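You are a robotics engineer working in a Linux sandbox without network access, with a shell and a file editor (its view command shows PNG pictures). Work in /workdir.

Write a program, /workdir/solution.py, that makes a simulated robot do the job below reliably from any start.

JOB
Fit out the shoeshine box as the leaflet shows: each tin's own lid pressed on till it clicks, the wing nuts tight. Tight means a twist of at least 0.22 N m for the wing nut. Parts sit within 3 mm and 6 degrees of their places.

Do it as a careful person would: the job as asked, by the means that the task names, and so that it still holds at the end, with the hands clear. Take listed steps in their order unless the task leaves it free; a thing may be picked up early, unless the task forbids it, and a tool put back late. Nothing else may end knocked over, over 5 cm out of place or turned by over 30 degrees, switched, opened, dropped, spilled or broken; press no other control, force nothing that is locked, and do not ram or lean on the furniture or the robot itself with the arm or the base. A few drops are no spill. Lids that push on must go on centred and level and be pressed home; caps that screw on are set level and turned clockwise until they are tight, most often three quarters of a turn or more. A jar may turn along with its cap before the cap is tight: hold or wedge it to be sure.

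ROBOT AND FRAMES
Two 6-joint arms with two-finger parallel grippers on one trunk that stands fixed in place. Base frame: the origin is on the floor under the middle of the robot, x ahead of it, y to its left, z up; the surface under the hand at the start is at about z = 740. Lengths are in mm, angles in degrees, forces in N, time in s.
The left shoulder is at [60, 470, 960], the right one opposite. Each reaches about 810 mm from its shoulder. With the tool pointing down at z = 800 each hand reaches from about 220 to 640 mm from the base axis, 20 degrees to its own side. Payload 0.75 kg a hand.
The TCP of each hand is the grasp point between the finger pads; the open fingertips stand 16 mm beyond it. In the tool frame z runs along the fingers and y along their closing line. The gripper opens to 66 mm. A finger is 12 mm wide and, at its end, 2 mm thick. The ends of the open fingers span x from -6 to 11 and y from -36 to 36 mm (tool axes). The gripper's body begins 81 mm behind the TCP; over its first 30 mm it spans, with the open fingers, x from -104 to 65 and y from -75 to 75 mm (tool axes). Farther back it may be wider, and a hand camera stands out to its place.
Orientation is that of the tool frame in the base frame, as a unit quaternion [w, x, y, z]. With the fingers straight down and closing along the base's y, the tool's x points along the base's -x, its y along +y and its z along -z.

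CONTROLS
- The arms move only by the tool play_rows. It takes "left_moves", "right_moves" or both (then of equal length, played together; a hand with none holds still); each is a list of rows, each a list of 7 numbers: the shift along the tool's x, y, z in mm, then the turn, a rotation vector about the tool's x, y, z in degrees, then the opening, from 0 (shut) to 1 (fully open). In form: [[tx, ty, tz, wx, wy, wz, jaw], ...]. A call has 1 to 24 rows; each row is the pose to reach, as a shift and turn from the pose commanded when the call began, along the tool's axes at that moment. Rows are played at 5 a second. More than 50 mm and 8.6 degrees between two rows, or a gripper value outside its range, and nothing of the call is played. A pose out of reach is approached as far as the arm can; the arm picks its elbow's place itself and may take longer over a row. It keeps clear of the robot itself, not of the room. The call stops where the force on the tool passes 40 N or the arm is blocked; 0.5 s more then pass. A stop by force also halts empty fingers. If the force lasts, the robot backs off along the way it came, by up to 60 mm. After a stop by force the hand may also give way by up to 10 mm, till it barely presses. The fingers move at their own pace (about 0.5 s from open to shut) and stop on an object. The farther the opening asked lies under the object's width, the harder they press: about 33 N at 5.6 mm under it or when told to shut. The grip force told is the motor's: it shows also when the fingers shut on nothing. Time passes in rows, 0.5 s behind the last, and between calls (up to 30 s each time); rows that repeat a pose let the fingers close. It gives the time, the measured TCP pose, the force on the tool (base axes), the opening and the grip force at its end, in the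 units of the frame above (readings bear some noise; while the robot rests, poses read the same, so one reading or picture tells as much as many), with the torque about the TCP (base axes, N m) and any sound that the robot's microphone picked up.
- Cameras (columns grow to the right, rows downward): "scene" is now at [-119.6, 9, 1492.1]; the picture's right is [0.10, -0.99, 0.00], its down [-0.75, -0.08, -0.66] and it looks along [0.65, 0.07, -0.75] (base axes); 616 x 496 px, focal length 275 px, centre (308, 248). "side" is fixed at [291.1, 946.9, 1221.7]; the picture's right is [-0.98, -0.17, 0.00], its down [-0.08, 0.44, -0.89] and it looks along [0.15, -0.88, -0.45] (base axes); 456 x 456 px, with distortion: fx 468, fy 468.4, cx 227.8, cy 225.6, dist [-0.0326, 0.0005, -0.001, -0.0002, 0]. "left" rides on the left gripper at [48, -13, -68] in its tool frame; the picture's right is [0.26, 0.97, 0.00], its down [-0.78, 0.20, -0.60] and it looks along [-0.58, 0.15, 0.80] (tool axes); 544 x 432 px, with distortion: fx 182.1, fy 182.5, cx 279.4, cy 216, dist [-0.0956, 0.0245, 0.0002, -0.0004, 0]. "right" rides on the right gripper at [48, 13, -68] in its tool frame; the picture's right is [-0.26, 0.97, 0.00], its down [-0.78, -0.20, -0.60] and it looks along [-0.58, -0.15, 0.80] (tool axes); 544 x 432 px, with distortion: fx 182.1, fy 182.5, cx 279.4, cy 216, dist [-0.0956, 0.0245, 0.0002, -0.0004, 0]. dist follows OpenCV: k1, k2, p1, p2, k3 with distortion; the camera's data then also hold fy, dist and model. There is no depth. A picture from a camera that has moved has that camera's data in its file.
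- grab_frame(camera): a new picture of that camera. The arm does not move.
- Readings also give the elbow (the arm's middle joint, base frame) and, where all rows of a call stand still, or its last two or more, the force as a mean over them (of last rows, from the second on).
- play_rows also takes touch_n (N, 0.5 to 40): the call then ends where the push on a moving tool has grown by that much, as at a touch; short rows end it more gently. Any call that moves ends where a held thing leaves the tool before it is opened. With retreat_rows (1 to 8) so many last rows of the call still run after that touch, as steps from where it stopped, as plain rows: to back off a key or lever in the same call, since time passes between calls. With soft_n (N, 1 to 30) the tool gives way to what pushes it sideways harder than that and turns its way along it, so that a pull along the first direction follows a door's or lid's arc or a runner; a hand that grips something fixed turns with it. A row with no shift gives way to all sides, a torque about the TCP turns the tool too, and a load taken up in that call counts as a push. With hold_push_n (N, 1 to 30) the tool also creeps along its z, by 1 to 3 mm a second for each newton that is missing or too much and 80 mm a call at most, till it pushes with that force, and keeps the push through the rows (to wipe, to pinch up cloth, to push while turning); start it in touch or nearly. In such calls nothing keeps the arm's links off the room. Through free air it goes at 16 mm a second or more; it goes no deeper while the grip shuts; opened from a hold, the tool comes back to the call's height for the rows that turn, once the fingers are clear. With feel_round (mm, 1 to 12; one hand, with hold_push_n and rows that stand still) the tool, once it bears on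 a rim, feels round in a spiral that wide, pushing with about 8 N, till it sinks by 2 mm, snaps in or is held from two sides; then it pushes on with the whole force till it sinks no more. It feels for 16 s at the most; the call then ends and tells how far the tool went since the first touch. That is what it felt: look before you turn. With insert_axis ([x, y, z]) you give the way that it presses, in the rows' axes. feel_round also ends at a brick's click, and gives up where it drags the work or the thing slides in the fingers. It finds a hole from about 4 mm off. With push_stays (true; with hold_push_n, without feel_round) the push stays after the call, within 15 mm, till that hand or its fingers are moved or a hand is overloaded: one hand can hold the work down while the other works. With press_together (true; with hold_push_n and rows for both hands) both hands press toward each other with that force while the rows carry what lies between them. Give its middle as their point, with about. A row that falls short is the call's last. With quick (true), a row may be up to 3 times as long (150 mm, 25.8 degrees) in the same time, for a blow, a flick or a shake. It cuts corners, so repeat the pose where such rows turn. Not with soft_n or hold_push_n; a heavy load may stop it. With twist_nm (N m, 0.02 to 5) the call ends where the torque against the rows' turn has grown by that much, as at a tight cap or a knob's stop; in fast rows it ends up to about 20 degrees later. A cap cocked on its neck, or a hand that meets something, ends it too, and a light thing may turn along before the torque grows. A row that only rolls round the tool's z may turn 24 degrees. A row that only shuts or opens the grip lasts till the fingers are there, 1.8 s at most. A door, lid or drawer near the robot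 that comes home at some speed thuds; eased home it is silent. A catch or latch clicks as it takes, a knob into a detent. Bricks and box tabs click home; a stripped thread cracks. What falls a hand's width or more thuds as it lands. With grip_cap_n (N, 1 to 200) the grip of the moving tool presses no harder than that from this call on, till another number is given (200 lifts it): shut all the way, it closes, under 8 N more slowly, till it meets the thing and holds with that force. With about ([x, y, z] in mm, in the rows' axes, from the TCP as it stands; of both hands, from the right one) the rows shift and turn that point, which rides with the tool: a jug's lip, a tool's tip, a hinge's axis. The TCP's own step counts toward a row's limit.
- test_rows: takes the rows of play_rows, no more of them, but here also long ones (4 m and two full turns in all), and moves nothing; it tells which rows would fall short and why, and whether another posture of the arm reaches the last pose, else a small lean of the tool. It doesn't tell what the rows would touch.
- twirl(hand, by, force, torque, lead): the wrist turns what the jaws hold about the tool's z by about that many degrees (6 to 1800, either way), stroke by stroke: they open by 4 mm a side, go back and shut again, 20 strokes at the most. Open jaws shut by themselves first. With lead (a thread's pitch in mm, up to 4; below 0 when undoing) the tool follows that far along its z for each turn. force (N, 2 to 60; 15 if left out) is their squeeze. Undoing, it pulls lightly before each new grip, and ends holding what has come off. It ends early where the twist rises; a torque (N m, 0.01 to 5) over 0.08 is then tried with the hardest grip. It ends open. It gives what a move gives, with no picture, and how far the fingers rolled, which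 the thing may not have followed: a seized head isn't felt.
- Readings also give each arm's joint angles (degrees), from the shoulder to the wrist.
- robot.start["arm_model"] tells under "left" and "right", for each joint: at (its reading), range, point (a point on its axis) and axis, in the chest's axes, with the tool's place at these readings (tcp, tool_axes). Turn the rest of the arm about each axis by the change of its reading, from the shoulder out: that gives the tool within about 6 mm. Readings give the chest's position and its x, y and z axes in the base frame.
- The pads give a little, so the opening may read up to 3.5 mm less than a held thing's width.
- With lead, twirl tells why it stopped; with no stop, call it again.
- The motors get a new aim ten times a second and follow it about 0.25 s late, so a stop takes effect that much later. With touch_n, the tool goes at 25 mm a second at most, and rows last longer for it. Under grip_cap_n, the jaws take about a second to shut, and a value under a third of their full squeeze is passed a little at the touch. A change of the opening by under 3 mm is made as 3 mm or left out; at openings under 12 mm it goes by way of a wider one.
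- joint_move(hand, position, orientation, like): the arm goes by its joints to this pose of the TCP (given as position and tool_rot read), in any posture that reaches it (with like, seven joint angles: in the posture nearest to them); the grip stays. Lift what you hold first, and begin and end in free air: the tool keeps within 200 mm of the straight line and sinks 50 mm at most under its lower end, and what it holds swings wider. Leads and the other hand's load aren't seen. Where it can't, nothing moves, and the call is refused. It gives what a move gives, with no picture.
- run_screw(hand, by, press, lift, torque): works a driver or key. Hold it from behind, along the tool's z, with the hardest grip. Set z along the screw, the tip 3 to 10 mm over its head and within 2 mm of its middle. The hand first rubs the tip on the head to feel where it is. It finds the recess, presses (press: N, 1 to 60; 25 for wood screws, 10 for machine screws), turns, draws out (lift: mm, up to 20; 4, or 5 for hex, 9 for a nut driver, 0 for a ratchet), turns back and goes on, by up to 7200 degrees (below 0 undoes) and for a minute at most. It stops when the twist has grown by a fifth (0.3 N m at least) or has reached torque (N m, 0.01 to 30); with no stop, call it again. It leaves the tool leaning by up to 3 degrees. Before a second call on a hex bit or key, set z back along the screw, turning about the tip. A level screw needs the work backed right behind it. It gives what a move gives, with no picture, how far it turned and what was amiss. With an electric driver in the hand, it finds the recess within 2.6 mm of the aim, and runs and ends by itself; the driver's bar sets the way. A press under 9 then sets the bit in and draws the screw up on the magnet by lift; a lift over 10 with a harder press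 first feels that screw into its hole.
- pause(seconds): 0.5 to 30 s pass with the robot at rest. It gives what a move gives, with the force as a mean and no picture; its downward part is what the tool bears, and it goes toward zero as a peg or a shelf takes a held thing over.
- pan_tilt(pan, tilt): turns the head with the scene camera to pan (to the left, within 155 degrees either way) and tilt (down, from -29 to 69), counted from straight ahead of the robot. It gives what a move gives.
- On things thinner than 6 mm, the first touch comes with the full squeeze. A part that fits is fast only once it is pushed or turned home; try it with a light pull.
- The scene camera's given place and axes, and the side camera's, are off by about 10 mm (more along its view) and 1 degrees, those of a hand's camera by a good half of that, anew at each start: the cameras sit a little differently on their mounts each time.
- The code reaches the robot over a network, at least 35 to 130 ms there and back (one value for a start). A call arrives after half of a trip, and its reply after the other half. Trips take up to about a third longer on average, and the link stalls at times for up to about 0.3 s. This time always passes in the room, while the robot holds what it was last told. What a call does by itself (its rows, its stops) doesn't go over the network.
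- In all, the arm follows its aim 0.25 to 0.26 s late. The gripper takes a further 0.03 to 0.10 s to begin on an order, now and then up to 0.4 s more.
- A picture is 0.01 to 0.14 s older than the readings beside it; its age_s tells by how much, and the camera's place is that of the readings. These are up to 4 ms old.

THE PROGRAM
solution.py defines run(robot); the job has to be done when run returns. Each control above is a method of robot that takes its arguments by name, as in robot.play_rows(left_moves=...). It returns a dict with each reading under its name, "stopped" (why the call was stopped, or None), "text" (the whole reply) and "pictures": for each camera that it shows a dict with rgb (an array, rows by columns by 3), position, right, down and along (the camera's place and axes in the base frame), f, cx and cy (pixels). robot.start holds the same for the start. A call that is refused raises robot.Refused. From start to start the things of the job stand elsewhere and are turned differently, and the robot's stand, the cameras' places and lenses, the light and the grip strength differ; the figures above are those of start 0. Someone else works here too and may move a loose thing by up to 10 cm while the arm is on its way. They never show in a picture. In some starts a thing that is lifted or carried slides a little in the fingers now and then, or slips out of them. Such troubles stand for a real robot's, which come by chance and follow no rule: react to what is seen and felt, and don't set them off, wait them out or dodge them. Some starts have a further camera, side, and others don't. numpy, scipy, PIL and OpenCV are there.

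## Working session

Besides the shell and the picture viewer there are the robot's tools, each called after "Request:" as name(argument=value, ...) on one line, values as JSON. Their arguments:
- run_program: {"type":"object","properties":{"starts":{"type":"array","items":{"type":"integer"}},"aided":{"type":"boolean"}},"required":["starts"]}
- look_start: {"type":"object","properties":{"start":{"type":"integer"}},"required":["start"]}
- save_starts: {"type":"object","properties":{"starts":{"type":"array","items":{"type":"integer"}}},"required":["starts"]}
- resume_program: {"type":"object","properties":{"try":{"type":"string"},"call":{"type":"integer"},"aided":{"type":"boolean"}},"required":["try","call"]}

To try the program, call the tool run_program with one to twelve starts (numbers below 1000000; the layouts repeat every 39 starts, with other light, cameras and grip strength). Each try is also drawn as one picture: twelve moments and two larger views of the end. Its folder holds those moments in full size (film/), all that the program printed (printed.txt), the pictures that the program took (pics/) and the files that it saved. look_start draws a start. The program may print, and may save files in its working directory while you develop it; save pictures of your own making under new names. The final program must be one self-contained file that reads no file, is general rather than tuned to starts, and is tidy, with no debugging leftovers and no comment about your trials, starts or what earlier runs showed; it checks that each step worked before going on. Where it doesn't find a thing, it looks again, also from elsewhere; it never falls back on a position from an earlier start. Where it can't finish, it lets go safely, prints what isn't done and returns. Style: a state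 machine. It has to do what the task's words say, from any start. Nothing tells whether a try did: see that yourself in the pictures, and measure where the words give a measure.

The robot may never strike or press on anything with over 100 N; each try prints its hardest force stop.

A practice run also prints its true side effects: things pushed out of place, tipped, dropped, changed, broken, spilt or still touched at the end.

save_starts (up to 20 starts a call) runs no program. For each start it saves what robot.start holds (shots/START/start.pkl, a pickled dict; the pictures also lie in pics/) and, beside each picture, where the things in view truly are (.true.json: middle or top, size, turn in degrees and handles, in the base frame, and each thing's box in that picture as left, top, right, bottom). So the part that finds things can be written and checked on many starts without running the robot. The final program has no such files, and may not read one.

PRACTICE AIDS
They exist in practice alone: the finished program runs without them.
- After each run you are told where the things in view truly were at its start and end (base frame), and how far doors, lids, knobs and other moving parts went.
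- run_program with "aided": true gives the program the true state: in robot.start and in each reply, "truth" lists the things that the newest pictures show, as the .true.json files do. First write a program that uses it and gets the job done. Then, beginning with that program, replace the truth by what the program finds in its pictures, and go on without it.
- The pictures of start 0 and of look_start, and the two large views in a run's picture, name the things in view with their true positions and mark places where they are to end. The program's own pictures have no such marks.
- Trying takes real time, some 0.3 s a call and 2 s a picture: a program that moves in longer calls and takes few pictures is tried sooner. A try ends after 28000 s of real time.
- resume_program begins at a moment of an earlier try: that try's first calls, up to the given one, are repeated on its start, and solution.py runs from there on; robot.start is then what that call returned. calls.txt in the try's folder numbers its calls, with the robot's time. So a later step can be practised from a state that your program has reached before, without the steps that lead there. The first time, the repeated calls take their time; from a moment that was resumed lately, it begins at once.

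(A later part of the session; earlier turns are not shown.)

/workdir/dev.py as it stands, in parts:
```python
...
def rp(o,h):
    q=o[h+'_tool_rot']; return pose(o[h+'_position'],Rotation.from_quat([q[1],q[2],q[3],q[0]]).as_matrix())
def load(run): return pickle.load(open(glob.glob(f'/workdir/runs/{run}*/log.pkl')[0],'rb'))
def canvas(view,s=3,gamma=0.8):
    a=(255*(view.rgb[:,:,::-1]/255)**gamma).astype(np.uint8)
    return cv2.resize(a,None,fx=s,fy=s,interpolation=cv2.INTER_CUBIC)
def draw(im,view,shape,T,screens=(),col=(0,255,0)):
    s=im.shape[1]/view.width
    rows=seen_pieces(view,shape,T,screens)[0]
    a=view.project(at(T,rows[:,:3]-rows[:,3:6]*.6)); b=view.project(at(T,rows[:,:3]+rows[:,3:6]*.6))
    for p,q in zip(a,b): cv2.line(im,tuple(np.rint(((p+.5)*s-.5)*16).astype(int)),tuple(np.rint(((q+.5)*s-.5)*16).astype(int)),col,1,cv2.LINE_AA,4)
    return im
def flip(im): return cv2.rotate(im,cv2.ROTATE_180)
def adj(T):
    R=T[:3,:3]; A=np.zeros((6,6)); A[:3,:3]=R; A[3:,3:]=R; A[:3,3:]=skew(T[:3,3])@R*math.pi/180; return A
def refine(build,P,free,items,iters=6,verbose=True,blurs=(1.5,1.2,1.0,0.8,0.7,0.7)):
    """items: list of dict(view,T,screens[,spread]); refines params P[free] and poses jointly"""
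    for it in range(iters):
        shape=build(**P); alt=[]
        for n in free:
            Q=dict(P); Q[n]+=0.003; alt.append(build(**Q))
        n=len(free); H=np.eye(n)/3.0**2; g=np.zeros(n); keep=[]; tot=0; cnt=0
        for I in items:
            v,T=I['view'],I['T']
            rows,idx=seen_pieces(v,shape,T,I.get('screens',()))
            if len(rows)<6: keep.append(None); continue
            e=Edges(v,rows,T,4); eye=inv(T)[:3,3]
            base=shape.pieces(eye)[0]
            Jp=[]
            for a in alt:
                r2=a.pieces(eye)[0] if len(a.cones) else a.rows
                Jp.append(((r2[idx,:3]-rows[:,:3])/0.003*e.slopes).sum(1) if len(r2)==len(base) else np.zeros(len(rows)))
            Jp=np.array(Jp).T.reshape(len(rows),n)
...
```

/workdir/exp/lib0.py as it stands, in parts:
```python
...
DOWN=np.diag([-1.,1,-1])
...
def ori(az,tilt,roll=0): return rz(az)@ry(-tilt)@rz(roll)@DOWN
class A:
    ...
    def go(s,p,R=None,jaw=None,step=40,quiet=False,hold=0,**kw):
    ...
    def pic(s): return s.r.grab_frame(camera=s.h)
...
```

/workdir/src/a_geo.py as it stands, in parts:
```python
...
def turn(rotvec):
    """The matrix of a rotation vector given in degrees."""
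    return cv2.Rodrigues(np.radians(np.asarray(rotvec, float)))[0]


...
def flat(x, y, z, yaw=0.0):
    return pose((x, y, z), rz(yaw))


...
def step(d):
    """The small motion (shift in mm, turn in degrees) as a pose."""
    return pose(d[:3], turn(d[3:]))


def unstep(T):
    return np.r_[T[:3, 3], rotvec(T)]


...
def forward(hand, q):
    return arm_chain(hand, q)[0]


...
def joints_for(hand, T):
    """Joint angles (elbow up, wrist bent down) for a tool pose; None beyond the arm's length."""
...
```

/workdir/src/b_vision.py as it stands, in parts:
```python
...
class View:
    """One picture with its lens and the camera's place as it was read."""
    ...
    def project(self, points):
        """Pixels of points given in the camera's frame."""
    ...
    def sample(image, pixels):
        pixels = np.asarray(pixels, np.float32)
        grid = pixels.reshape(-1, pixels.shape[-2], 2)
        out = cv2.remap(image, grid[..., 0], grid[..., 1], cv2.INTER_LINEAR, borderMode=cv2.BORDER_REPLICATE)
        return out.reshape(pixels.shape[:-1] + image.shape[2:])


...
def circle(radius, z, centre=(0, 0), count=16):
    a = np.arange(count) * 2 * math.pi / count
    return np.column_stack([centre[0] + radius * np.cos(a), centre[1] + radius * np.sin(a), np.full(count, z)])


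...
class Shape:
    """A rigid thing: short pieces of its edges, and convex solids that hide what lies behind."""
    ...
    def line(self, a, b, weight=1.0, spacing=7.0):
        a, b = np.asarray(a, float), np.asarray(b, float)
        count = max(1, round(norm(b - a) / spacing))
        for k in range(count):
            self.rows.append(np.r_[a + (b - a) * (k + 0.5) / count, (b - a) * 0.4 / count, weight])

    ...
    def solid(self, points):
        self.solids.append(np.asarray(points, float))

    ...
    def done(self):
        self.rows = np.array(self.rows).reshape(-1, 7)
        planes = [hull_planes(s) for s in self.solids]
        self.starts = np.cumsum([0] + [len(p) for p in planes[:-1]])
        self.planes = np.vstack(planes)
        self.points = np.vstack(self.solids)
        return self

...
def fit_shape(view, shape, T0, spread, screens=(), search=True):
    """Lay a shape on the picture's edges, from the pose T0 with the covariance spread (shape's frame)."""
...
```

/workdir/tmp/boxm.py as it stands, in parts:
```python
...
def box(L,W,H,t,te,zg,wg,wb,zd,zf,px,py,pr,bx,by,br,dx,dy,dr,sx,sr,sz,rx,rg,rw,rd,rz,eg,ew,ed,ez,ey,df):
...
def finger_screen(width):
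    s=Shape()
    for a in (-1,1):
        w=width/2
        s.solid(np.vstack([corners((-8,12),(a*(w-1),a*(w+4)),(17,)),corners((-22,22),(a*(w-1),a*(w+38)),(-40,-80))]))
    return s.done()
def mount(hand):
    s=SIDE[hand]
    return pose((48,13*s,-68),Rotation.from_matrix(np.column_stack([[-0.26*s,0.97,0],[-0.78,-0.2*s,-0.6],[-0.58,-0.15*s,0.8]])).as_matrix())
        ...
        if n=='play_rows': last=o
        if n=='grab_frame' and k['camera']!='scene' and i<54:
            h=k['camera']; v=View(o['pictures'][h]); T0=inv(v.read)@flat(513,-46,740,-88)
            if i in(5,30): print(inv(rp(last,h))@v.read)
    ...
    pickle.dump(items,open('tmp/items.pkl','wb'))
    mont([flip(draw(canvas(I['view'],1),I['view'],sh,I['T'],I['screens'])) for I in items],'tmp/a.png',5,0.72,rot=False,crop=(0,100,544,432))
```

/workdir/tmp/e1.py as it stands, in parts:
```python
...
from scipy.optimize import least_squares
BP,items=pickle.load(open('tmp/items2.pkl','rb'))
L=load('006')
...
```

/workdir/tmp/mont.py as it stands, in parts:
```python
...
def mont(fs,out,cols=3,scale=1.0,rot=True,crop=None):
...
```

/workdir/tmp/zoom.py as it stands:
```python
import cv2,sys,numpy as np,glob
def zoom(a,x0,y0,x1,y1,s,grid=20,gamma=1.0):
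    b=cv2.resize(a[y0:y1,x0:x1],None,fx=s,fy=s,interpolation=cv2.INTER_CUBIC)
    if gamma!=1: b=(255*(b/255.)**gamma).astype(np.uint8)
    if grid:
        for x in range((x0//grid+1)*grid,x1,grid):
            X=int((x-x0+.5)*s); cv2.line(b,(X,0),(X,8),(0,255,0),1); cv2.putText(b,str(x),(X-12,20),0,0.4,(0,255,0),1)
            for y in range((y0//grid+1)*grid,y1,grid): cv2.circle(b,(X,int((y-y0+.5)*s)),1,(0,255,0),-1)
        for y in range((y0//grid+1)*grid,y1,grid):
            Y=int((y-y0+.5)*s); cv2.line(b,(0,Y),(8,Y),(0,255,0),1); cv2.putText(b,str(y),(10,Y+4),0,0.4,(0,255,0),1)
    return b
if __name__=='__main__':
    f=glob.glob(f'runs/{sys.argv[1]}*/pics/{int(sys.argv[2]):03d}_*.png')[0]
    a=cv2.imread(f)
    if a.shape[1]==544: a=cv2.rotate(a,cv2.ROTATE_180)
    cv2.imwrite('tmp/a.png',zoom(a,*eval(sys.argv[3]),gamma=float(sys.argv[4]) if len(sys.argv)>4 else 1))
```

Request:
run_program(starts=[0])

```text
start 0: the program ran to its end; ended at 93 s after 86 calls; force stops 0; side effects: none; picture: runs/007_start0/film.png
truly, at the start (base frame, mm): shoeshine box middle [513.0, -46.0, 815.0], turned -88.0 degrees; long divider middle [472.0, -276.0, 764.0], turned 15.0 degrees; short divider middle [482.0, -317.0, 764.0], turned 15.0 degrees; short divider middle [493.0, -358.0, 764.0], turned 15.0 degrees; small black polish tin middle [451.0, 471.0, 751.0], turned -126.0 degrees; small brown polish tin middle [297.0, 475.0, 751.0], turned 114.0 degrees; small neutral polish tin middle [361.0, 353.0, 751.0], turned -101.0 degrees; blue-capped bottle middle [574.0, 324.0, 784.0], turned -12.0 degrees; red-capped bottle middle [484.0, 281.0, 784.0], turned 180.0 degrees; round dauber middle [517.0, -557.0, 782.0], turned 79.0 degrees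; round dauber middle [588.0, -537.0, 782.0], turned -123.0 degrees; footrest bar middle [301.0, -47.0, 748.0], turned 93.0 degrees; rubber-topped foot pad middle [395.0, -450.0, 760.0], turned 0.0 degrees; black tin lid middle [508.0, 177.0, 745.0], turned 87.0 degrees; brown tin lid middle [707.0, 187.0, 745.0], turned 31.0 degrees; neutral tin lid middle [410.0, 194.0, 745.0], turned -174.0 degrees
truly, at the end (base frame, mm): shoeshine box middle [453.0, -41.0, 815.0], turned -77.0 degrees; long divider middle [472.0, -276.0, 764.0], turned 15.0 degrees; short divider middle [482.0, -317.0, 764.0], turned 15.0 degrees; short divider middle [493.0, -358.0, 764.0], turned 15.0 degrees; small black polish tin middle [451.0, 471.0, 751.0], turned -126.0 degrees; small brown polish tin middle [297.0, 475.0, 751.0], turned 114.0 degrees; small neutral polish tin middle [361.0, 353.0, 751.0], turned -101.0 degrees; blue-capped bottle middle [574.0, 324.0, 784.0], turned -12.0 degrees; red-capped bottle middle [484.0, 281.0, 784.0], turned 180.0 degrees; round dauber middle [517.0, -557.0, 782.0], turned 79.0 degrees; round dauber middle [588.0, -537.0, 782.0], turned -123.0 degrees; footrest bar middle [301.0, -47.0, 748.0], turned 93.0 degrees; rubber-topped foot pad middle [395.0, -450.0, 760.0], turned 0.0 degrees; black tin lid middle [508.0, 177.0, 745.0], turned 87.0 degrees; brown tin lid middle [707.0, 187.0, 745.0], turned 31.0 degrees; neutral tin lid middle [410.0, 194.0, 745.0], turned -174.0 degrees
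ht [ 330. -110.  930.] off [-0.2  0.2  0. ] [ 0.06  0.15 -0.23] F [0.2, 0.5, 0.3] w 66.0 None
go right [ 330. -110.  930.] off [ 0.  -0.3  0.4] [-0.16  0.   -0.4 ] F [-2.7, -3.3, -1.5] w 66.0 None
go right [ 330. -110.  930.] off [0.3 0.9 0.3] [ 0.21 -0.09 -0.18] F [0.4, 0.2, 0.0] w 66.0 None
go right [ 330. -110.  930.] off [0.6 0.4 0.1] [-0.11 -0.11 -0.46] F [-1.8, -4.0, -1.0] w 66.0 None
go left [ 300.  450. 1050.] off [-3.1 -1.7 -2.6] [-1.03  0.   -0.46] F [-4.8, -0.4, -4.0] w 65.6 None
go right [ 330. -110.  930.] off [ 0.2  0.9 -0.1] [ 0.16 -0.    0.16] F [4.2, 5.3, 1.8] w 66.0 None
go right [ 432. -130.  830.] off [-2.4 -2.1  0.7] [-0.32  0.49  0.08] F [-7.3, -6.7, 2.3] w 40.0 None
go right [ 432. -130.  775.] off [2.3 2.7 5.7] [ 0.32 -0.16  0.16] F [1.4, 1.7, 2.3] w 40.0 None
go right [ 432. -130.  775.] off [2.1 2.9 4.6] [ 0.41 -0.24 -0.32] F [2.6, 2.8, 7.5] w 9.6 None
go right [ 424. -130.  775.] off [9.2 2.4 5. ] [ 1.05 -0.89 -0.65] F [11.9, 8.7, 5.1] w 9.6 None
go right [ 416. -130.  775.] off [11.5 -0.2  4.8] [ 0.89 -0.89 -0.97] F [11.9, 8.1, 4.5] w 9.6 None
go right [ 408. -130.  775.] off [13.1 -2.1  4.7] [ 0.73 -0.89 -1.13] F [10.7, 7.5, 4.6] w 9.6 None
go right [ 400. -130.  775.] off [13.9 -3.4  4.4] [ 0.73 -0.89 -1.46] F [11.0, 6.5, 4.8] w 9.6 None
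go right [ 392. -130.  775.] off [15.3 -4.1  4.4] [ 0.73 -0.89 -1.78] F [11.5, 5.6, 4.7] w 9.6 None
go right [ 384. -130.  775.] off [15.9 -4.5  4.1] [ 0.73 -0.89 -1.78] F [11.2, 6.0, 5.3] w 9.6 None
go right [ 384. -130.  775.] off [14.8 -4.7  4.2] [ 0.61 -1.03 -5.  ] F [9.3, 5.8, 4.8] w 10.0 None
go right [ 384. -130.  775.] off [13.9 -4.8  4.3] [ 0.57 -0.93 -5.38] F [6.9, 3.0, 2.2] w 10.8 None
go right [ 384. -130.  775.] off [13.4 -4.9  4.2] [ 0.52 -0.83 -5.67] F [7.3, 3.1, 3.8] w 12.0 None
go right [ 384. -130.  781.] off [10.7 -5.8 -2.2] [ 0.13 -0.39 -4.45] F [7.4, 4.8, -2.9] w 12.0 None
go right [ 384. -130.  787.] off [ 5.9 -6.7 -8. ] [-0.52  0.26 -4.13] F [6.4, 5.1, -5.8] w 12.0 None
go right [ 384. -130.  793.] off [  3.9  -7.4 -11.3] [-1.    0.77 -3.72] F [5.7, 3.6, -7.8] w 11.6 None
go right [ 384. -130.  799.] off [  2.7  -8.  -13.2] [-1.11  1.   -3.39] F [6.5, 4.3, -8.4] w 11.2 None
go right [ 384. -130.  775.] off [ 6.8 -3.6  4.9] [ 0.29 -0.37 -3.07] F [2.0, -0.8, 4.8] w 10.0 None
go right [ 384. -130.  775.] off [1.1 1.4 4.7] [ 0.2  -0.3  -0.21] F [0.2, 0.1, 1.7] w 40.0 None
go right [ 384. -130.  875.] off [ -2.9  -2.9 -11.9] [-1.02  0.93 -0.21] F [0.8, 1.0, -4.8] w 40.0 None
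```

```bash
cd /workdir
ls runs/007_start0/pics/*.png | xargs -n1 basename | tr '\n' ' '; ./py - <<'E'
from dev import *
L=load('007')
ims=[]
for i,(n,k,o) in enumerate(L):
    if n=='grab_frame':
        print(i,k['camera'],end='; ')
        if 30<i<62 and k['camera']=='left':
            v=View(o['pictures']['left']); a=flip(canvas(v,1,.6)); cv2.putText(a,str(i),(5,20),0,.7,(0,255,255),2); ims.append(a)
mont(ims[:12],'tmp/a.png',4,0.85,rot=False)
E
```

```text
000_left.png 000_right.png 000_scene.png 000_side.png 006_left.png 008_left.png 010_left.png 013_left.png 015_left.png 017_left.png 022_right.png 025_right.png 027_right.png 029_right.png 031_right.png 034_right.png 039_left.png 042_left.png 044_left.png 046_left.png 050_left.png 052_left.png 056_left.png 058_left.png 060_left.png 063_left.png 065_left.png 067_left.png 070_left.png 075_right.png 077_right.png 079_right.png 087_right.png 092_right.png 098_right.png 5 left; 7 left; 9 left; 11 left; 13 left; 15 left; 19 right; 21 right; 23 right; 25 right; 27 right; 29 right; 33 left; 35 left; 37 left; 39 left; 42 left; 44 left; 47 left; 49 left; 51 left; 53 left; 55 left; 57 left; 59 left; 63 right; 65 right; 67 right; 74 right; 78 right; 83 right; 
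```

View /workdir/tmp/a.png

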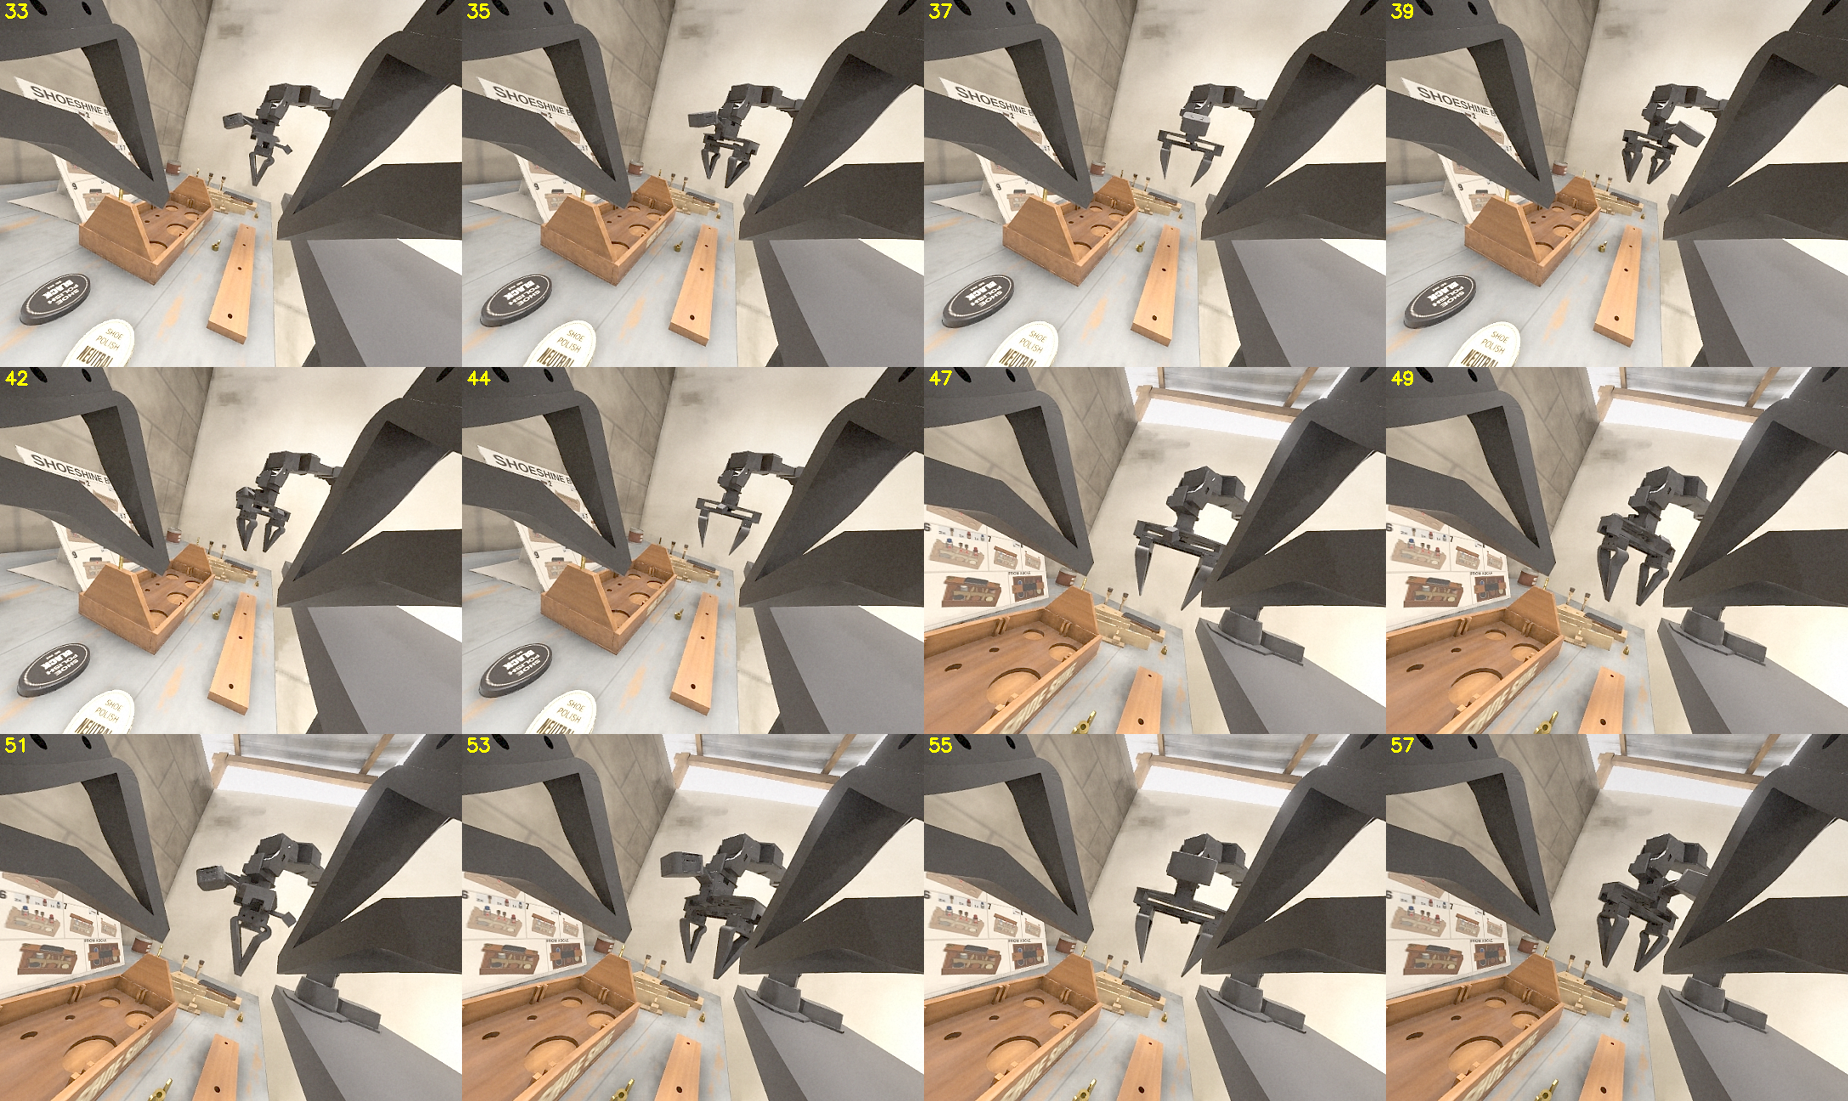

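```bash
cd /workdir; cat > tmp/g1.py <<'E'
from boxm import *
BP,items=pickle.load(open('tmp/items2.pkl','rb'))
sh=box(**BP); F=finger_screen(66)
L=load('007'); B=flat(513,-46,740,-88)
ims=[]
for i,plane in((51,'y'),(47,'x'),(55,'x')):
    v=View(L[i][2]['pictures']['left']); o=L[i-1][2]
    T0=inv(v.read)@B; A=adj(inv(T0)); f=fit_shape(v,sh,T0,A@np.diag([8,8,8,3,3,3.])**2@A.T,[(F,inv(mount('left')),3.0)])
    C=B@inv(f.T)
    q=joints_for('right',rp(o,'right')); tool=forward('right',q+[-0.28,0.76,-1.09,-0.45,2.36,-0.6]); tool=rp(o,'right'); tool[:3,:3]=turn([-2.3,.9,3.2])@tool[:3,:3]
    T=inv(C)@tool; print(f.score,inv(T)[:3,3])
    a,b=np.meshgrid(np.arange(-120,120,.4),np.arange(-210,30,.4))
    eye=inv(T)[:3,3]
    P=np.stack([a,0*a+np.sign(eye[1])*35,b],-1) if plane=='y' else np.stack([0*a,a,b],-1)
    im=View.sample(canvas(v,1,.6),v.project(at(T,P))).copy()
    for g in range(-120,120,20):
        cv2.putText(im,str(g),(int((g+120)/.4)-10,595),0,.4,(0,0,255),1)
        for z in range(-200,30,20): cv2.circle(im,(int((g+120)/.4),int((z+210)/.4)),1,(0,0,255),-1); cv2.putText(im,str(z),(0,int((z+210)/.4)+4),0,.4,(0,0,255),1)
    ims.append(im)
mont(ims,'tmp/a.png',3,1,rot=False)
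from zoom import zoom
a=flip(canvas(View(L[19][2]['pictures']['right']),1,.5)); b=flip(canvas(View(L[27][2]['pictures']['right']),1,.5))
cv2.imwrite('tmp/b.png',np.vstack([zoom(a,0,0,544,290,3),zoom(b,0,0,544,290,3)]))
print([L[i-1][2]['right_gripper_width'] for i in range(19,30,2)],[L[i-1][2]['left_gripper_width'] for i in range(5,16,2)])
E
./py tmp/g1.py
```

```text
0.8722679747412518 [ -2.93 247.65 -35.05]
0.8712218959282474 [247.99   4.04 -34.92]
0.8810587793259662 [-248.22   -2.59  -35.26]
[66.0, 52.8, 40.0, 26.0, 12.8, 0.0] [66.0, 52.8, 40.0, 26.0, 12.8, 0.0]
```

View /workdir/tmp/a.png

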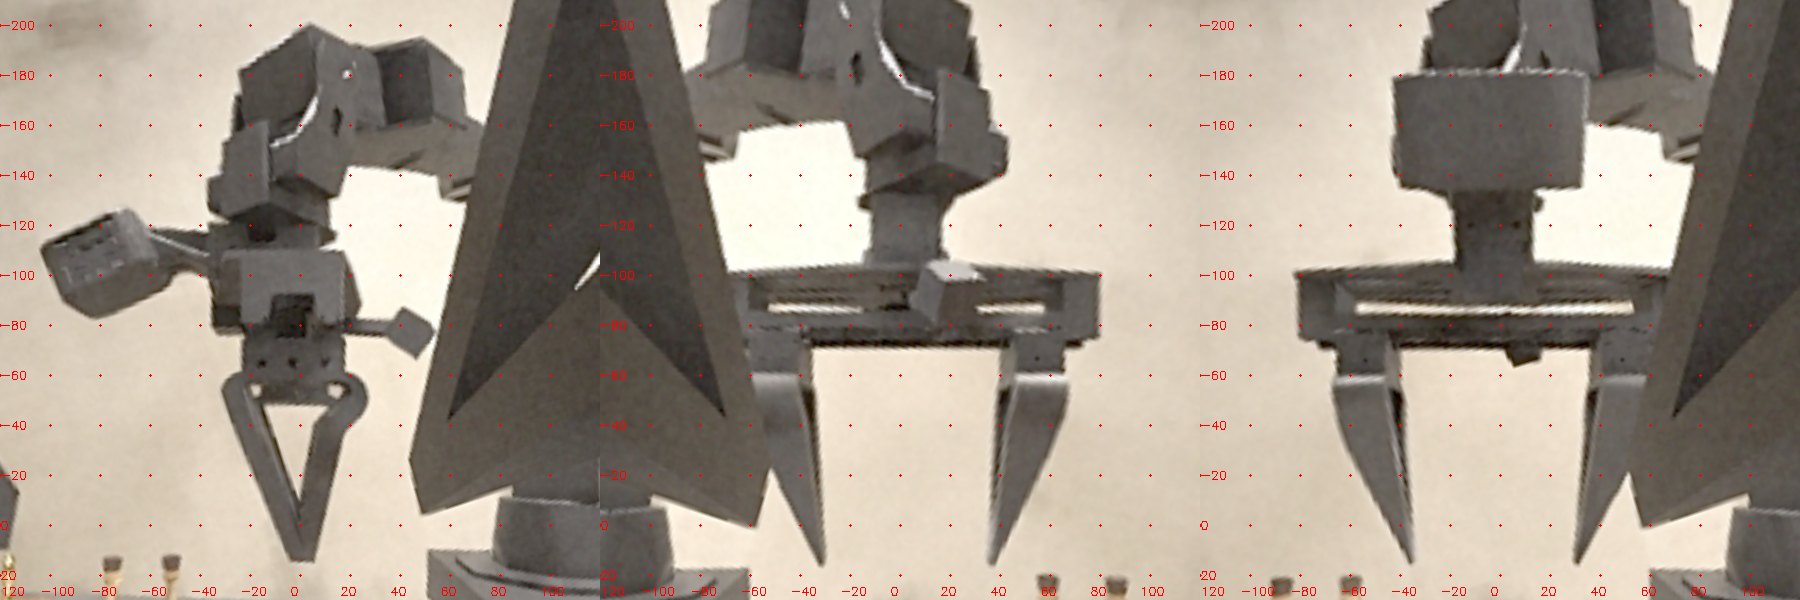

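View /workdir/tmp/b.png

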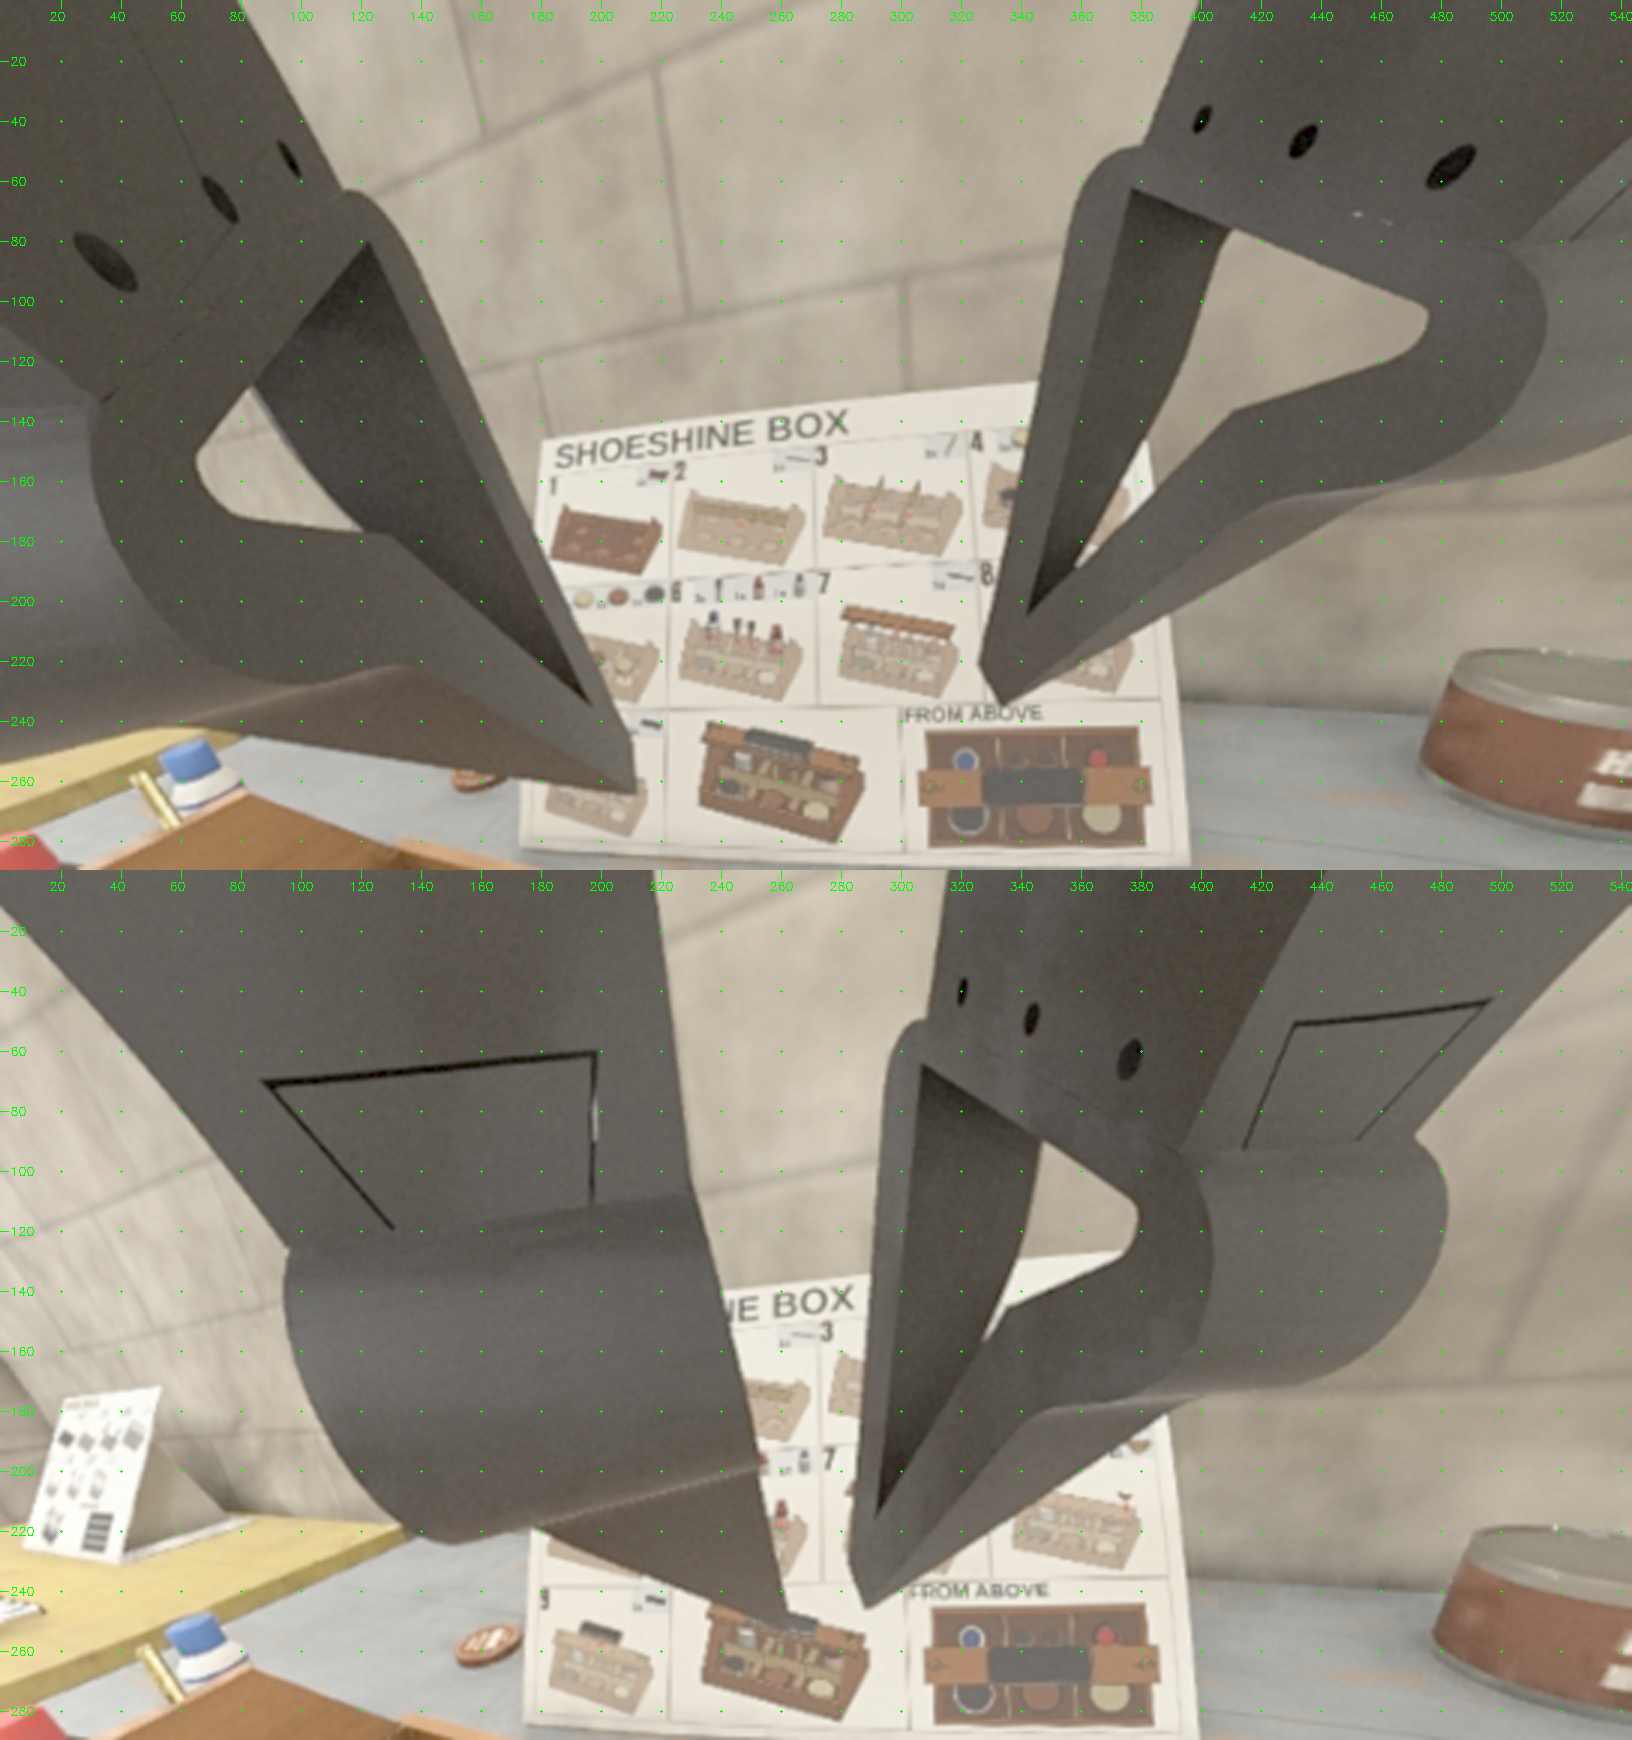

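```bash
cd /workdir; cat > tmp/g2.py <<'E'
from boxm import *
from scipy.optimize import least_squares
L=load('007'); v=View(L[19][2]['pictures']['right'])
obs={'far':[(66,1,632,745),(66,-1,980,663),(12.8,-1,849,690)],'near':[(66,1,635,793),(66,-1,1003,708),(12.8,-1,866,739),(12.8,1,787,747)],
'apex':[(66,1,588,705),(66,-1,1030,612),(12.8,-1,877,648)],'top':[(66,1,368,243),(66,-1,1131,188),(12.8,-1,922,194)],
'ikink':[(66,1,393,535),(66,-1,1233,411),(12.8,-1,1006,438)],'okink':[(66,1,400,667),(66,-1,1268,500),(12.8,-1,1040,542),(12.8,1,768,596)],
'h1':[(66,1,290,158),(66,-1,1202,119),(12.8,-1,962,122)],'h2':[(66,1,220,199),(66,-1,1303,142),(12.8,-1,1031,149)],'h3':[(66,1,106,262),(66,-1,1451,167),(12.8,-1,1130,189)],
'farup':[(66,1,400,235),(66,-1,1075,212),(12.8,-1,891,200)]}
M=mount('right')
def res(z):
    T=inv(M@step(z[:6])); out=[z[:6]*[.1,.1,.1,1,1,1]]
    for k,(n,l) in enumerate(obs.items()):
        p=z[6+3*k:9+3*k]
        for w,s,a,b in l: out.append(v.project(at(T,(p[0],s*(w/2+p[1]),p[2])))-[543-(a/3-.5),431-(b/3-.5)])
    return np.concatenate(out)
r=least_squares(res,np.r_[np.zeros(6),np.tile([0,0,-20],len(obs))]); print(r.x[:6],r.fun.std())
for k,n in enumerate(obs): print(n,r.x[6+3*k:9+3*k])
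E
./py tmp/g2.py
```

```text
[ 4.06 -0.85 -0.64 -0.09 -0.28 -0.22] 0.9861494439537491
far [-0.46 -0.02 16.2 ]
near [ 8.09  0.5  17.51]
apex [ 2.68  1.99 -1.59]
top [-16.76   7.29 -53.5 ]
ikink [ 10.78   5.87 -41.35]
okink [ 20.14   5.6  -37.1 ]
h1 [-11.     7.44 -60.14]
h2 [  0.66   7.71 -60.07]
h3 [ 12.57   7.85 -60.04]
farup [-27.27   8.12 -50.47]
```

```bash
cd /workdir; python3 - <<'E'
s=open('dev.py').read()
s=s.replace("""        shape=build(**P); alt=[]
        for n in free:
            Q=dict(P); Q[n]+=0.003; alt.append(build(**Q))
""","""        cache={}
        def shapes(kw):
            key=tuple(kw.items())
            if key not in cache: cache[key]=(build(**P,**kw),[build(**{**P,n:P[n]+0.003},**kw) for n in free])
            return cache[key]
""").replace("            v,T=I['view'],I['T']\n","            v,T=I['view'],I['T']; shape,alt=shapes(I.get('kw',{}))\n")
open('dev.py','w').write(s)
E
cat > tmp/fing.py <<'E'
from boxm import *
FP=dict(k=10.5,x0=-0.5,x1=8.3,fx=-27,ax=2.7,az=-1.6,tx=-16.8,tz=-53.5,ix=10.8,iz=-41.3,ox=20,oz=-37,hx=0.7,hd=11.8,hz=-60,hr=1.5,hy=7.7,ey=22,ex=20,t0=1.0,tip=16.0,y0=0.0,tz2=-53.5)
def fingers(width,k,x0,x1,fx,ax,az,tx,tz,ix,iz,ox,oz,hx,hd,hz,hr,hy,ey,ex,t0,tip,y0,tz2):
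    s=Shape()
    for a in (-1,1):
        P=lambda x,z,out=0:vec(x,a*(width/2+y0+k*(16-z)/100+out),z)
        s.line(P(x0,tip),P(x1,tip),spacing=3); s.line(P(x0,tip),P(fx,-48),spacing=4)
        s.line(P(ax,az),P(tx,tz),spacing=4); s.line(P(ax,az),P(ix,iz),spacing=4); s.line(P(tx,tz),P(12,tz2),spacing=4)
        s.line(P(x1,tip),P(ox,oz),spacing=4,weight=.5); s.line(P(x1,tip,t0),P(ex,-30,ey-5),spacing=4)
        for x in (hx-hd,hx,hx+hd):
            for t in np.arange(8)*np.pi/4:
                s.rows.append(np.r_[x+hr*np.cos(t),a*(width/2+hy),hz+hr*np.sin(t),-.4*np.sin(t),0,.4*np.cos(t),1])
        s.solid([P(x0+.2,tip,.1),P(x1-.2,tip,.1),P(x1-.2,tip,.5),P(ox-.3,oz,.1),P(ex-.5,-30,ey-6),P(ox-3,oz,.1)])
        s.solid([P(x,z,o) for x,z in((20,-38),(28,-46),(28,-53),(22,-58),(18,-50)) for o in (0.2,21)])
        s.solid([P(x,z,o) for x,z in((21,-56),(21,-80),(-15,-80),(-15,-56)) for o in (1.5,21)])
    return s.done()
if __name__=='__main__':
    items=[]; L=load('007')
    for i in list(range(5,16,2))+list(range(19,30,2)):
        h=L[i][1]['camera']; items.append(dict(view=View(L[i][2]['pictures'][h]),h=h,kw=dict(width=L[i-1][2][h+'_gripper_width']),st=0))
    for st in range(1,39):
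        S=pickle.load(open(f'shots/{st}/start.pkl','rb'))
        for h in SIDE: items.append(dict(view=View(S['pictures'][h]),h=h,kw=dict(width=66.0),st=st))
    for r in range(3):
        for I in items:
            T0=inv(mount(I['h'])); A=adj(inv(T0))
            if r==0 or I['score']<.6:
                f=fit_shape(I['view'],fingers(**FP,**I['kw']),T0,A@np.diag([4,4,4,.7,.7,.7])**2@A.T); I['T']=f.T; I['score']=f.score
        print(np.sort([I['score'] for I in items])[::8])
        refine(fingers,FP,[n for n in FP if n not in('hx','hz','tip')]+['tip'],items,iters=6,blurs=(2.5,2,1.5,1.2,1,.8) if r==0 else (1.2,1,.8,.7))
        for I in items: I['score']=fit_shape(I['view'],fingers(**FP,**I['kw']),I['T'],np.eye(6)*.01,search=False).score
    for h in SIDE:
        D=np.array([unstep(inv(I['T'])@inv(mount(h))) for I in items if I['h']==h and I['st']]); C=np.array([unstep(inv(mount(h))@inv(I['T'])) for I in items if I['h']==h and I['st']])
        print(h,'tool-frame mean',D.mean(0),'cam-frame mean',C.mean(0),'sd',C.std(0)); print(np.array([unstep(inv(mount(h))@inv(I['T'])) for I in items if I['h']==h and not I['st']]))
    pickle.dump(FP,open('tmp/fp.pkl','wb'))
    mont([flip(draw(canvas(I['view'],2,.5),I['view'],fingers(**FP,**I['kw']),I['T'])) for I in (items[0],items[3],items[6],items[10])],'tmp/a.png',2,.85,rot=False,crop=(0,0,1088,560))
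E
time ./py tmp/fing.py
```

```text
[0.35 0.41 0.46 0.48 0.5  0.51 0.52 0.53 0.54 0.55 0.57]
score 0.760 k=9.63(0.05) x0=-1.01(0.06) x1=8.79(0.06) fx=-24.31(0.05) ax=2.56(0.05) az=-0.27(0.08) tx=-16.49(0.04) tz=-53.57(0.02) ix=11.10(0.61) iz=-41.75(2.94) ox=19.75(0.59) oz=-37.45(2.94) hd=11.99(0.01) hr=0.98(0.00) hy=7.62(0.04) ey=23.25(0.16) ex=18.23(0.06) t0=1.58(0.09) y0=0.25(0.04) tz2=-53.78(0.01) tip=17.58(0.09)
[0.41 0.65 0.71 0.75 0.8  0.82 0.85 0.86 0.86 0.87 0.89]
score 0.794 k=9.74(0.05) x0=-0.92(0.06) x1=8.86(0.06) fx=-24.37(0.04) ax=2.65(0.04) az=-0.10(0.08) tx=-16.57(0.04) tz=-53.59(0.02) ix=11.16(0.60) iz=-41.81(2.94) ox=19.92(0.59) oz=-37.85(2.94) hd=12.01(0.01) hr=0.97(0.00) hy=7.70(0.04) ey=23.04(0.14) ex=18.40(0.06) t0=1.72(0.08) y0=0.27(0.04) tz2=-53.79(0.01) tip=17.67(0.09)
[0.35 0.67 0.73 0.78 0.83 0.85 0.86 0.87 0.88 0.88 0.9 ]
score 0.804 k=9.79(0.05) x0=-0.87(0.06) x1=8.90(0.06) fx=-24.39(0.04) ax=2.69(0.04) az=-0.02(0.08) tx=-16.59(0.04) tz=-53.59(0.02) ix=11.23(0.60) iz=-41.92(2.94) ox=20.02(0.59) oz=-38.04(2.94) hd=12.02(0.01) hr=0.97(0.00) hy=7.76(0.04) ey=23.03(0.14) ex=18.47(0.06) t0=1.75(0.08) y0=0.27(0.04) tz2=-53.79(0.01) tip=17.70(0.09)
left tool-frame mean [ 2.12 -0.24  1.98  0.16  0.21 -0.13] cam-frame mean [ 0.32 -2.53  0.34  0.24 -0.   -0.16] sd [3.67 2.91 5.33 0.44 0.4  0.38]
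[[-2.62  3.44  9.08 -0.26  0.26 -0.53]
 [-2.7   3.29  9.7  -0.19  0.4  -0.45]
 [-2.56  3.34  9.5  -0.14  0.24 -0.52]
 [-2.36  3.24  9.67 -0.2   0.19 -0.27]
 [-2.47  3.17 10.78 -0.06  0.33 -0.34]
 [-1.32  6.43 -4.42 -0.21 -0.95  0.47]]
right tool-frame mean [ 1.14 -0.08  0.82 -0.1   0.1   0.22] cam-frame mean [-0.26 -1.17  0.02  0.12 -0.08  0.22] sd [2.85 3.85 5.78 0.35 0.35 0.43]
[[ 3.56 -0.84 -0.89  0.15  0.   -0.35]
 [ 3.41 -0.72 -0.82  0.2   0.07 -0.43]
 [ 3.41 -0.75 -0.9   0.23  0.09 -0.44]
 [ 3.4  -0.67 -0.88  0.31  0.08 -0.48]
 [ 3.82 -0.93 -0.89  0.11 -0.11 -0.42]
 [ 3.43 -1.16 -1.96  0.19  0.77  1.19]]
real	0m20.002s
user	0m18.633s
sys	0m0.939s
```

View /workdir/tmp/a.png

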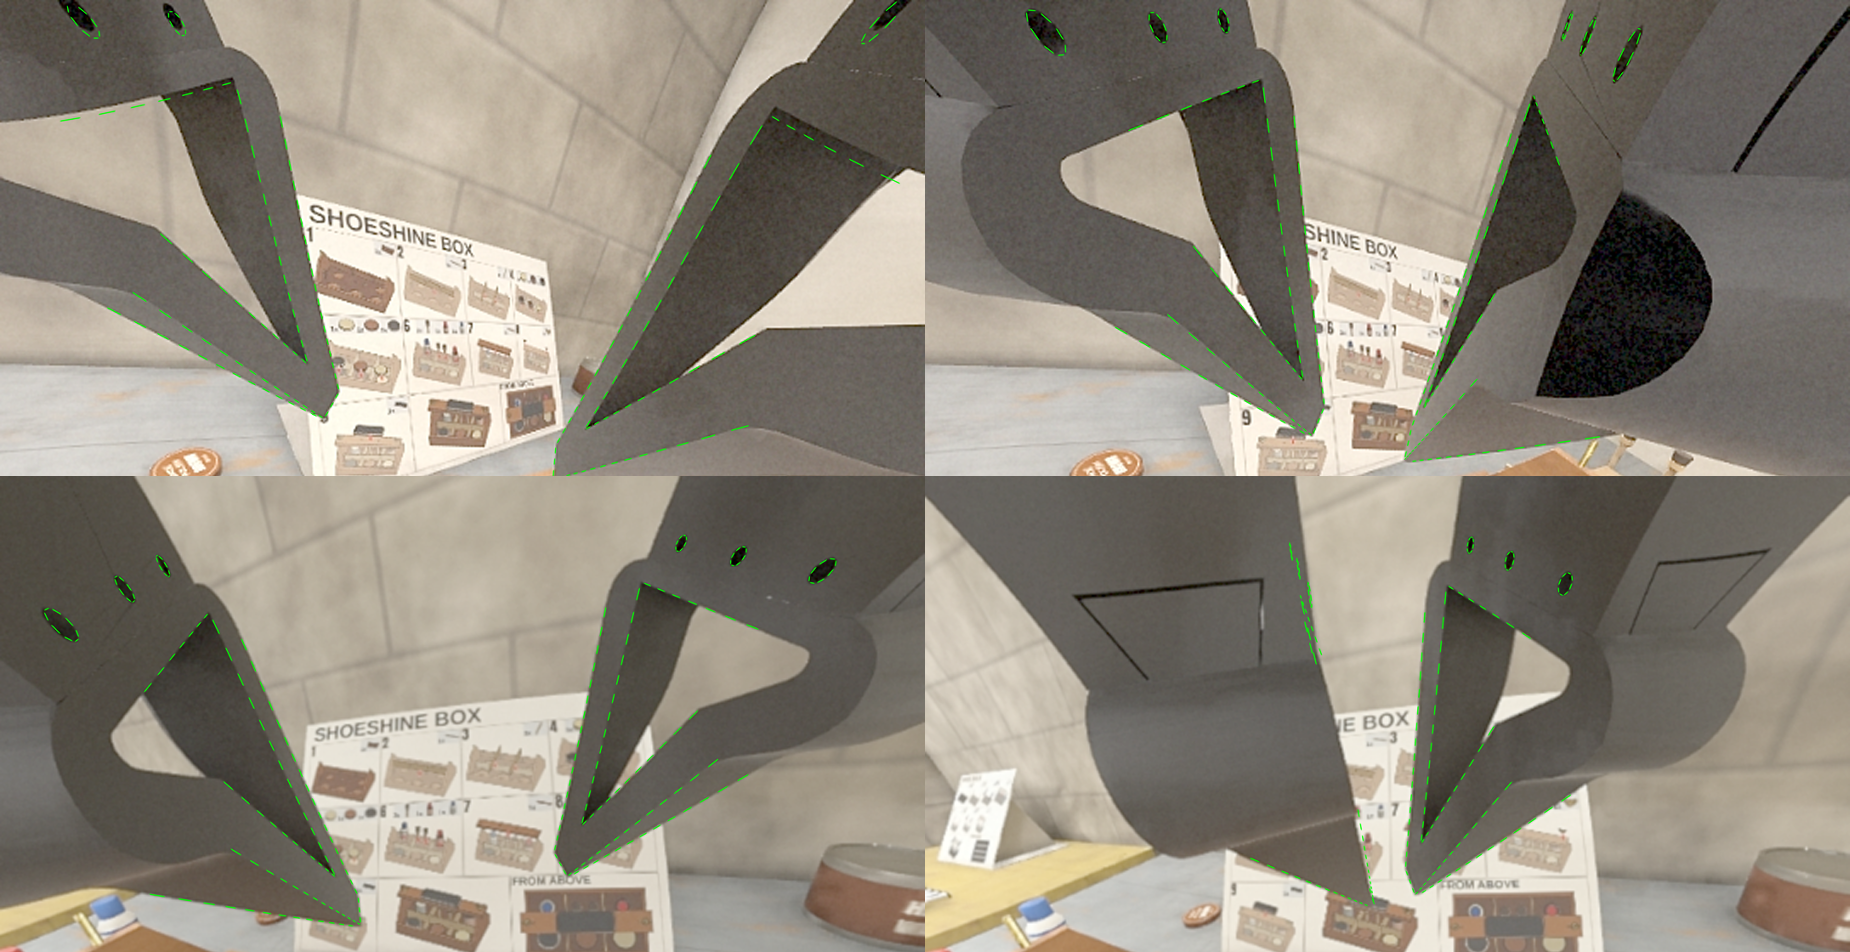

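```bash
cd /workdir
cat > exp/e3.py <<'E'
def main(robot):
    L=A(robot,'left'); R=A(robot,'right')
    L.go([250,520,1080],DOWN,quiet=True); R.go([250,-520,1080],DOWN,quiet=True)
    robot.pan_tilt(pan=0,tilt=48)
    robot.grab_frame(camera='scene')
    for arm,s in ((L,1),(R,-1)):
        for p,az,t,roll,j in [((300,450,960),0,0,0,1),((520,420,940),0,5,0,1),((330,230,960),-20,0,0,1),((380,130,980),-45,15,0,.75),((420,110,950),-45,25,60,.55),((470,170,950),-35,15,-70,1),((470,50,940),-45,40,0,1),((330,80,940),-55,-5,100,1),((330,30,900),-60,30,30,1)]:
            if arm.go((p[0],s*p[1],p[2]),ori(s*az,t,s*roll),jaw=j,quiet=True): arm.pic()
        arm.go([250,s*520,1080],DOWN,jaw=1,quiet=True)
E
cat exp/lib0.py exp/e3.py > solution.py; df -h . | tail -1
```

```text
/dev/vda        252G  2.0G   80G   3% /
```

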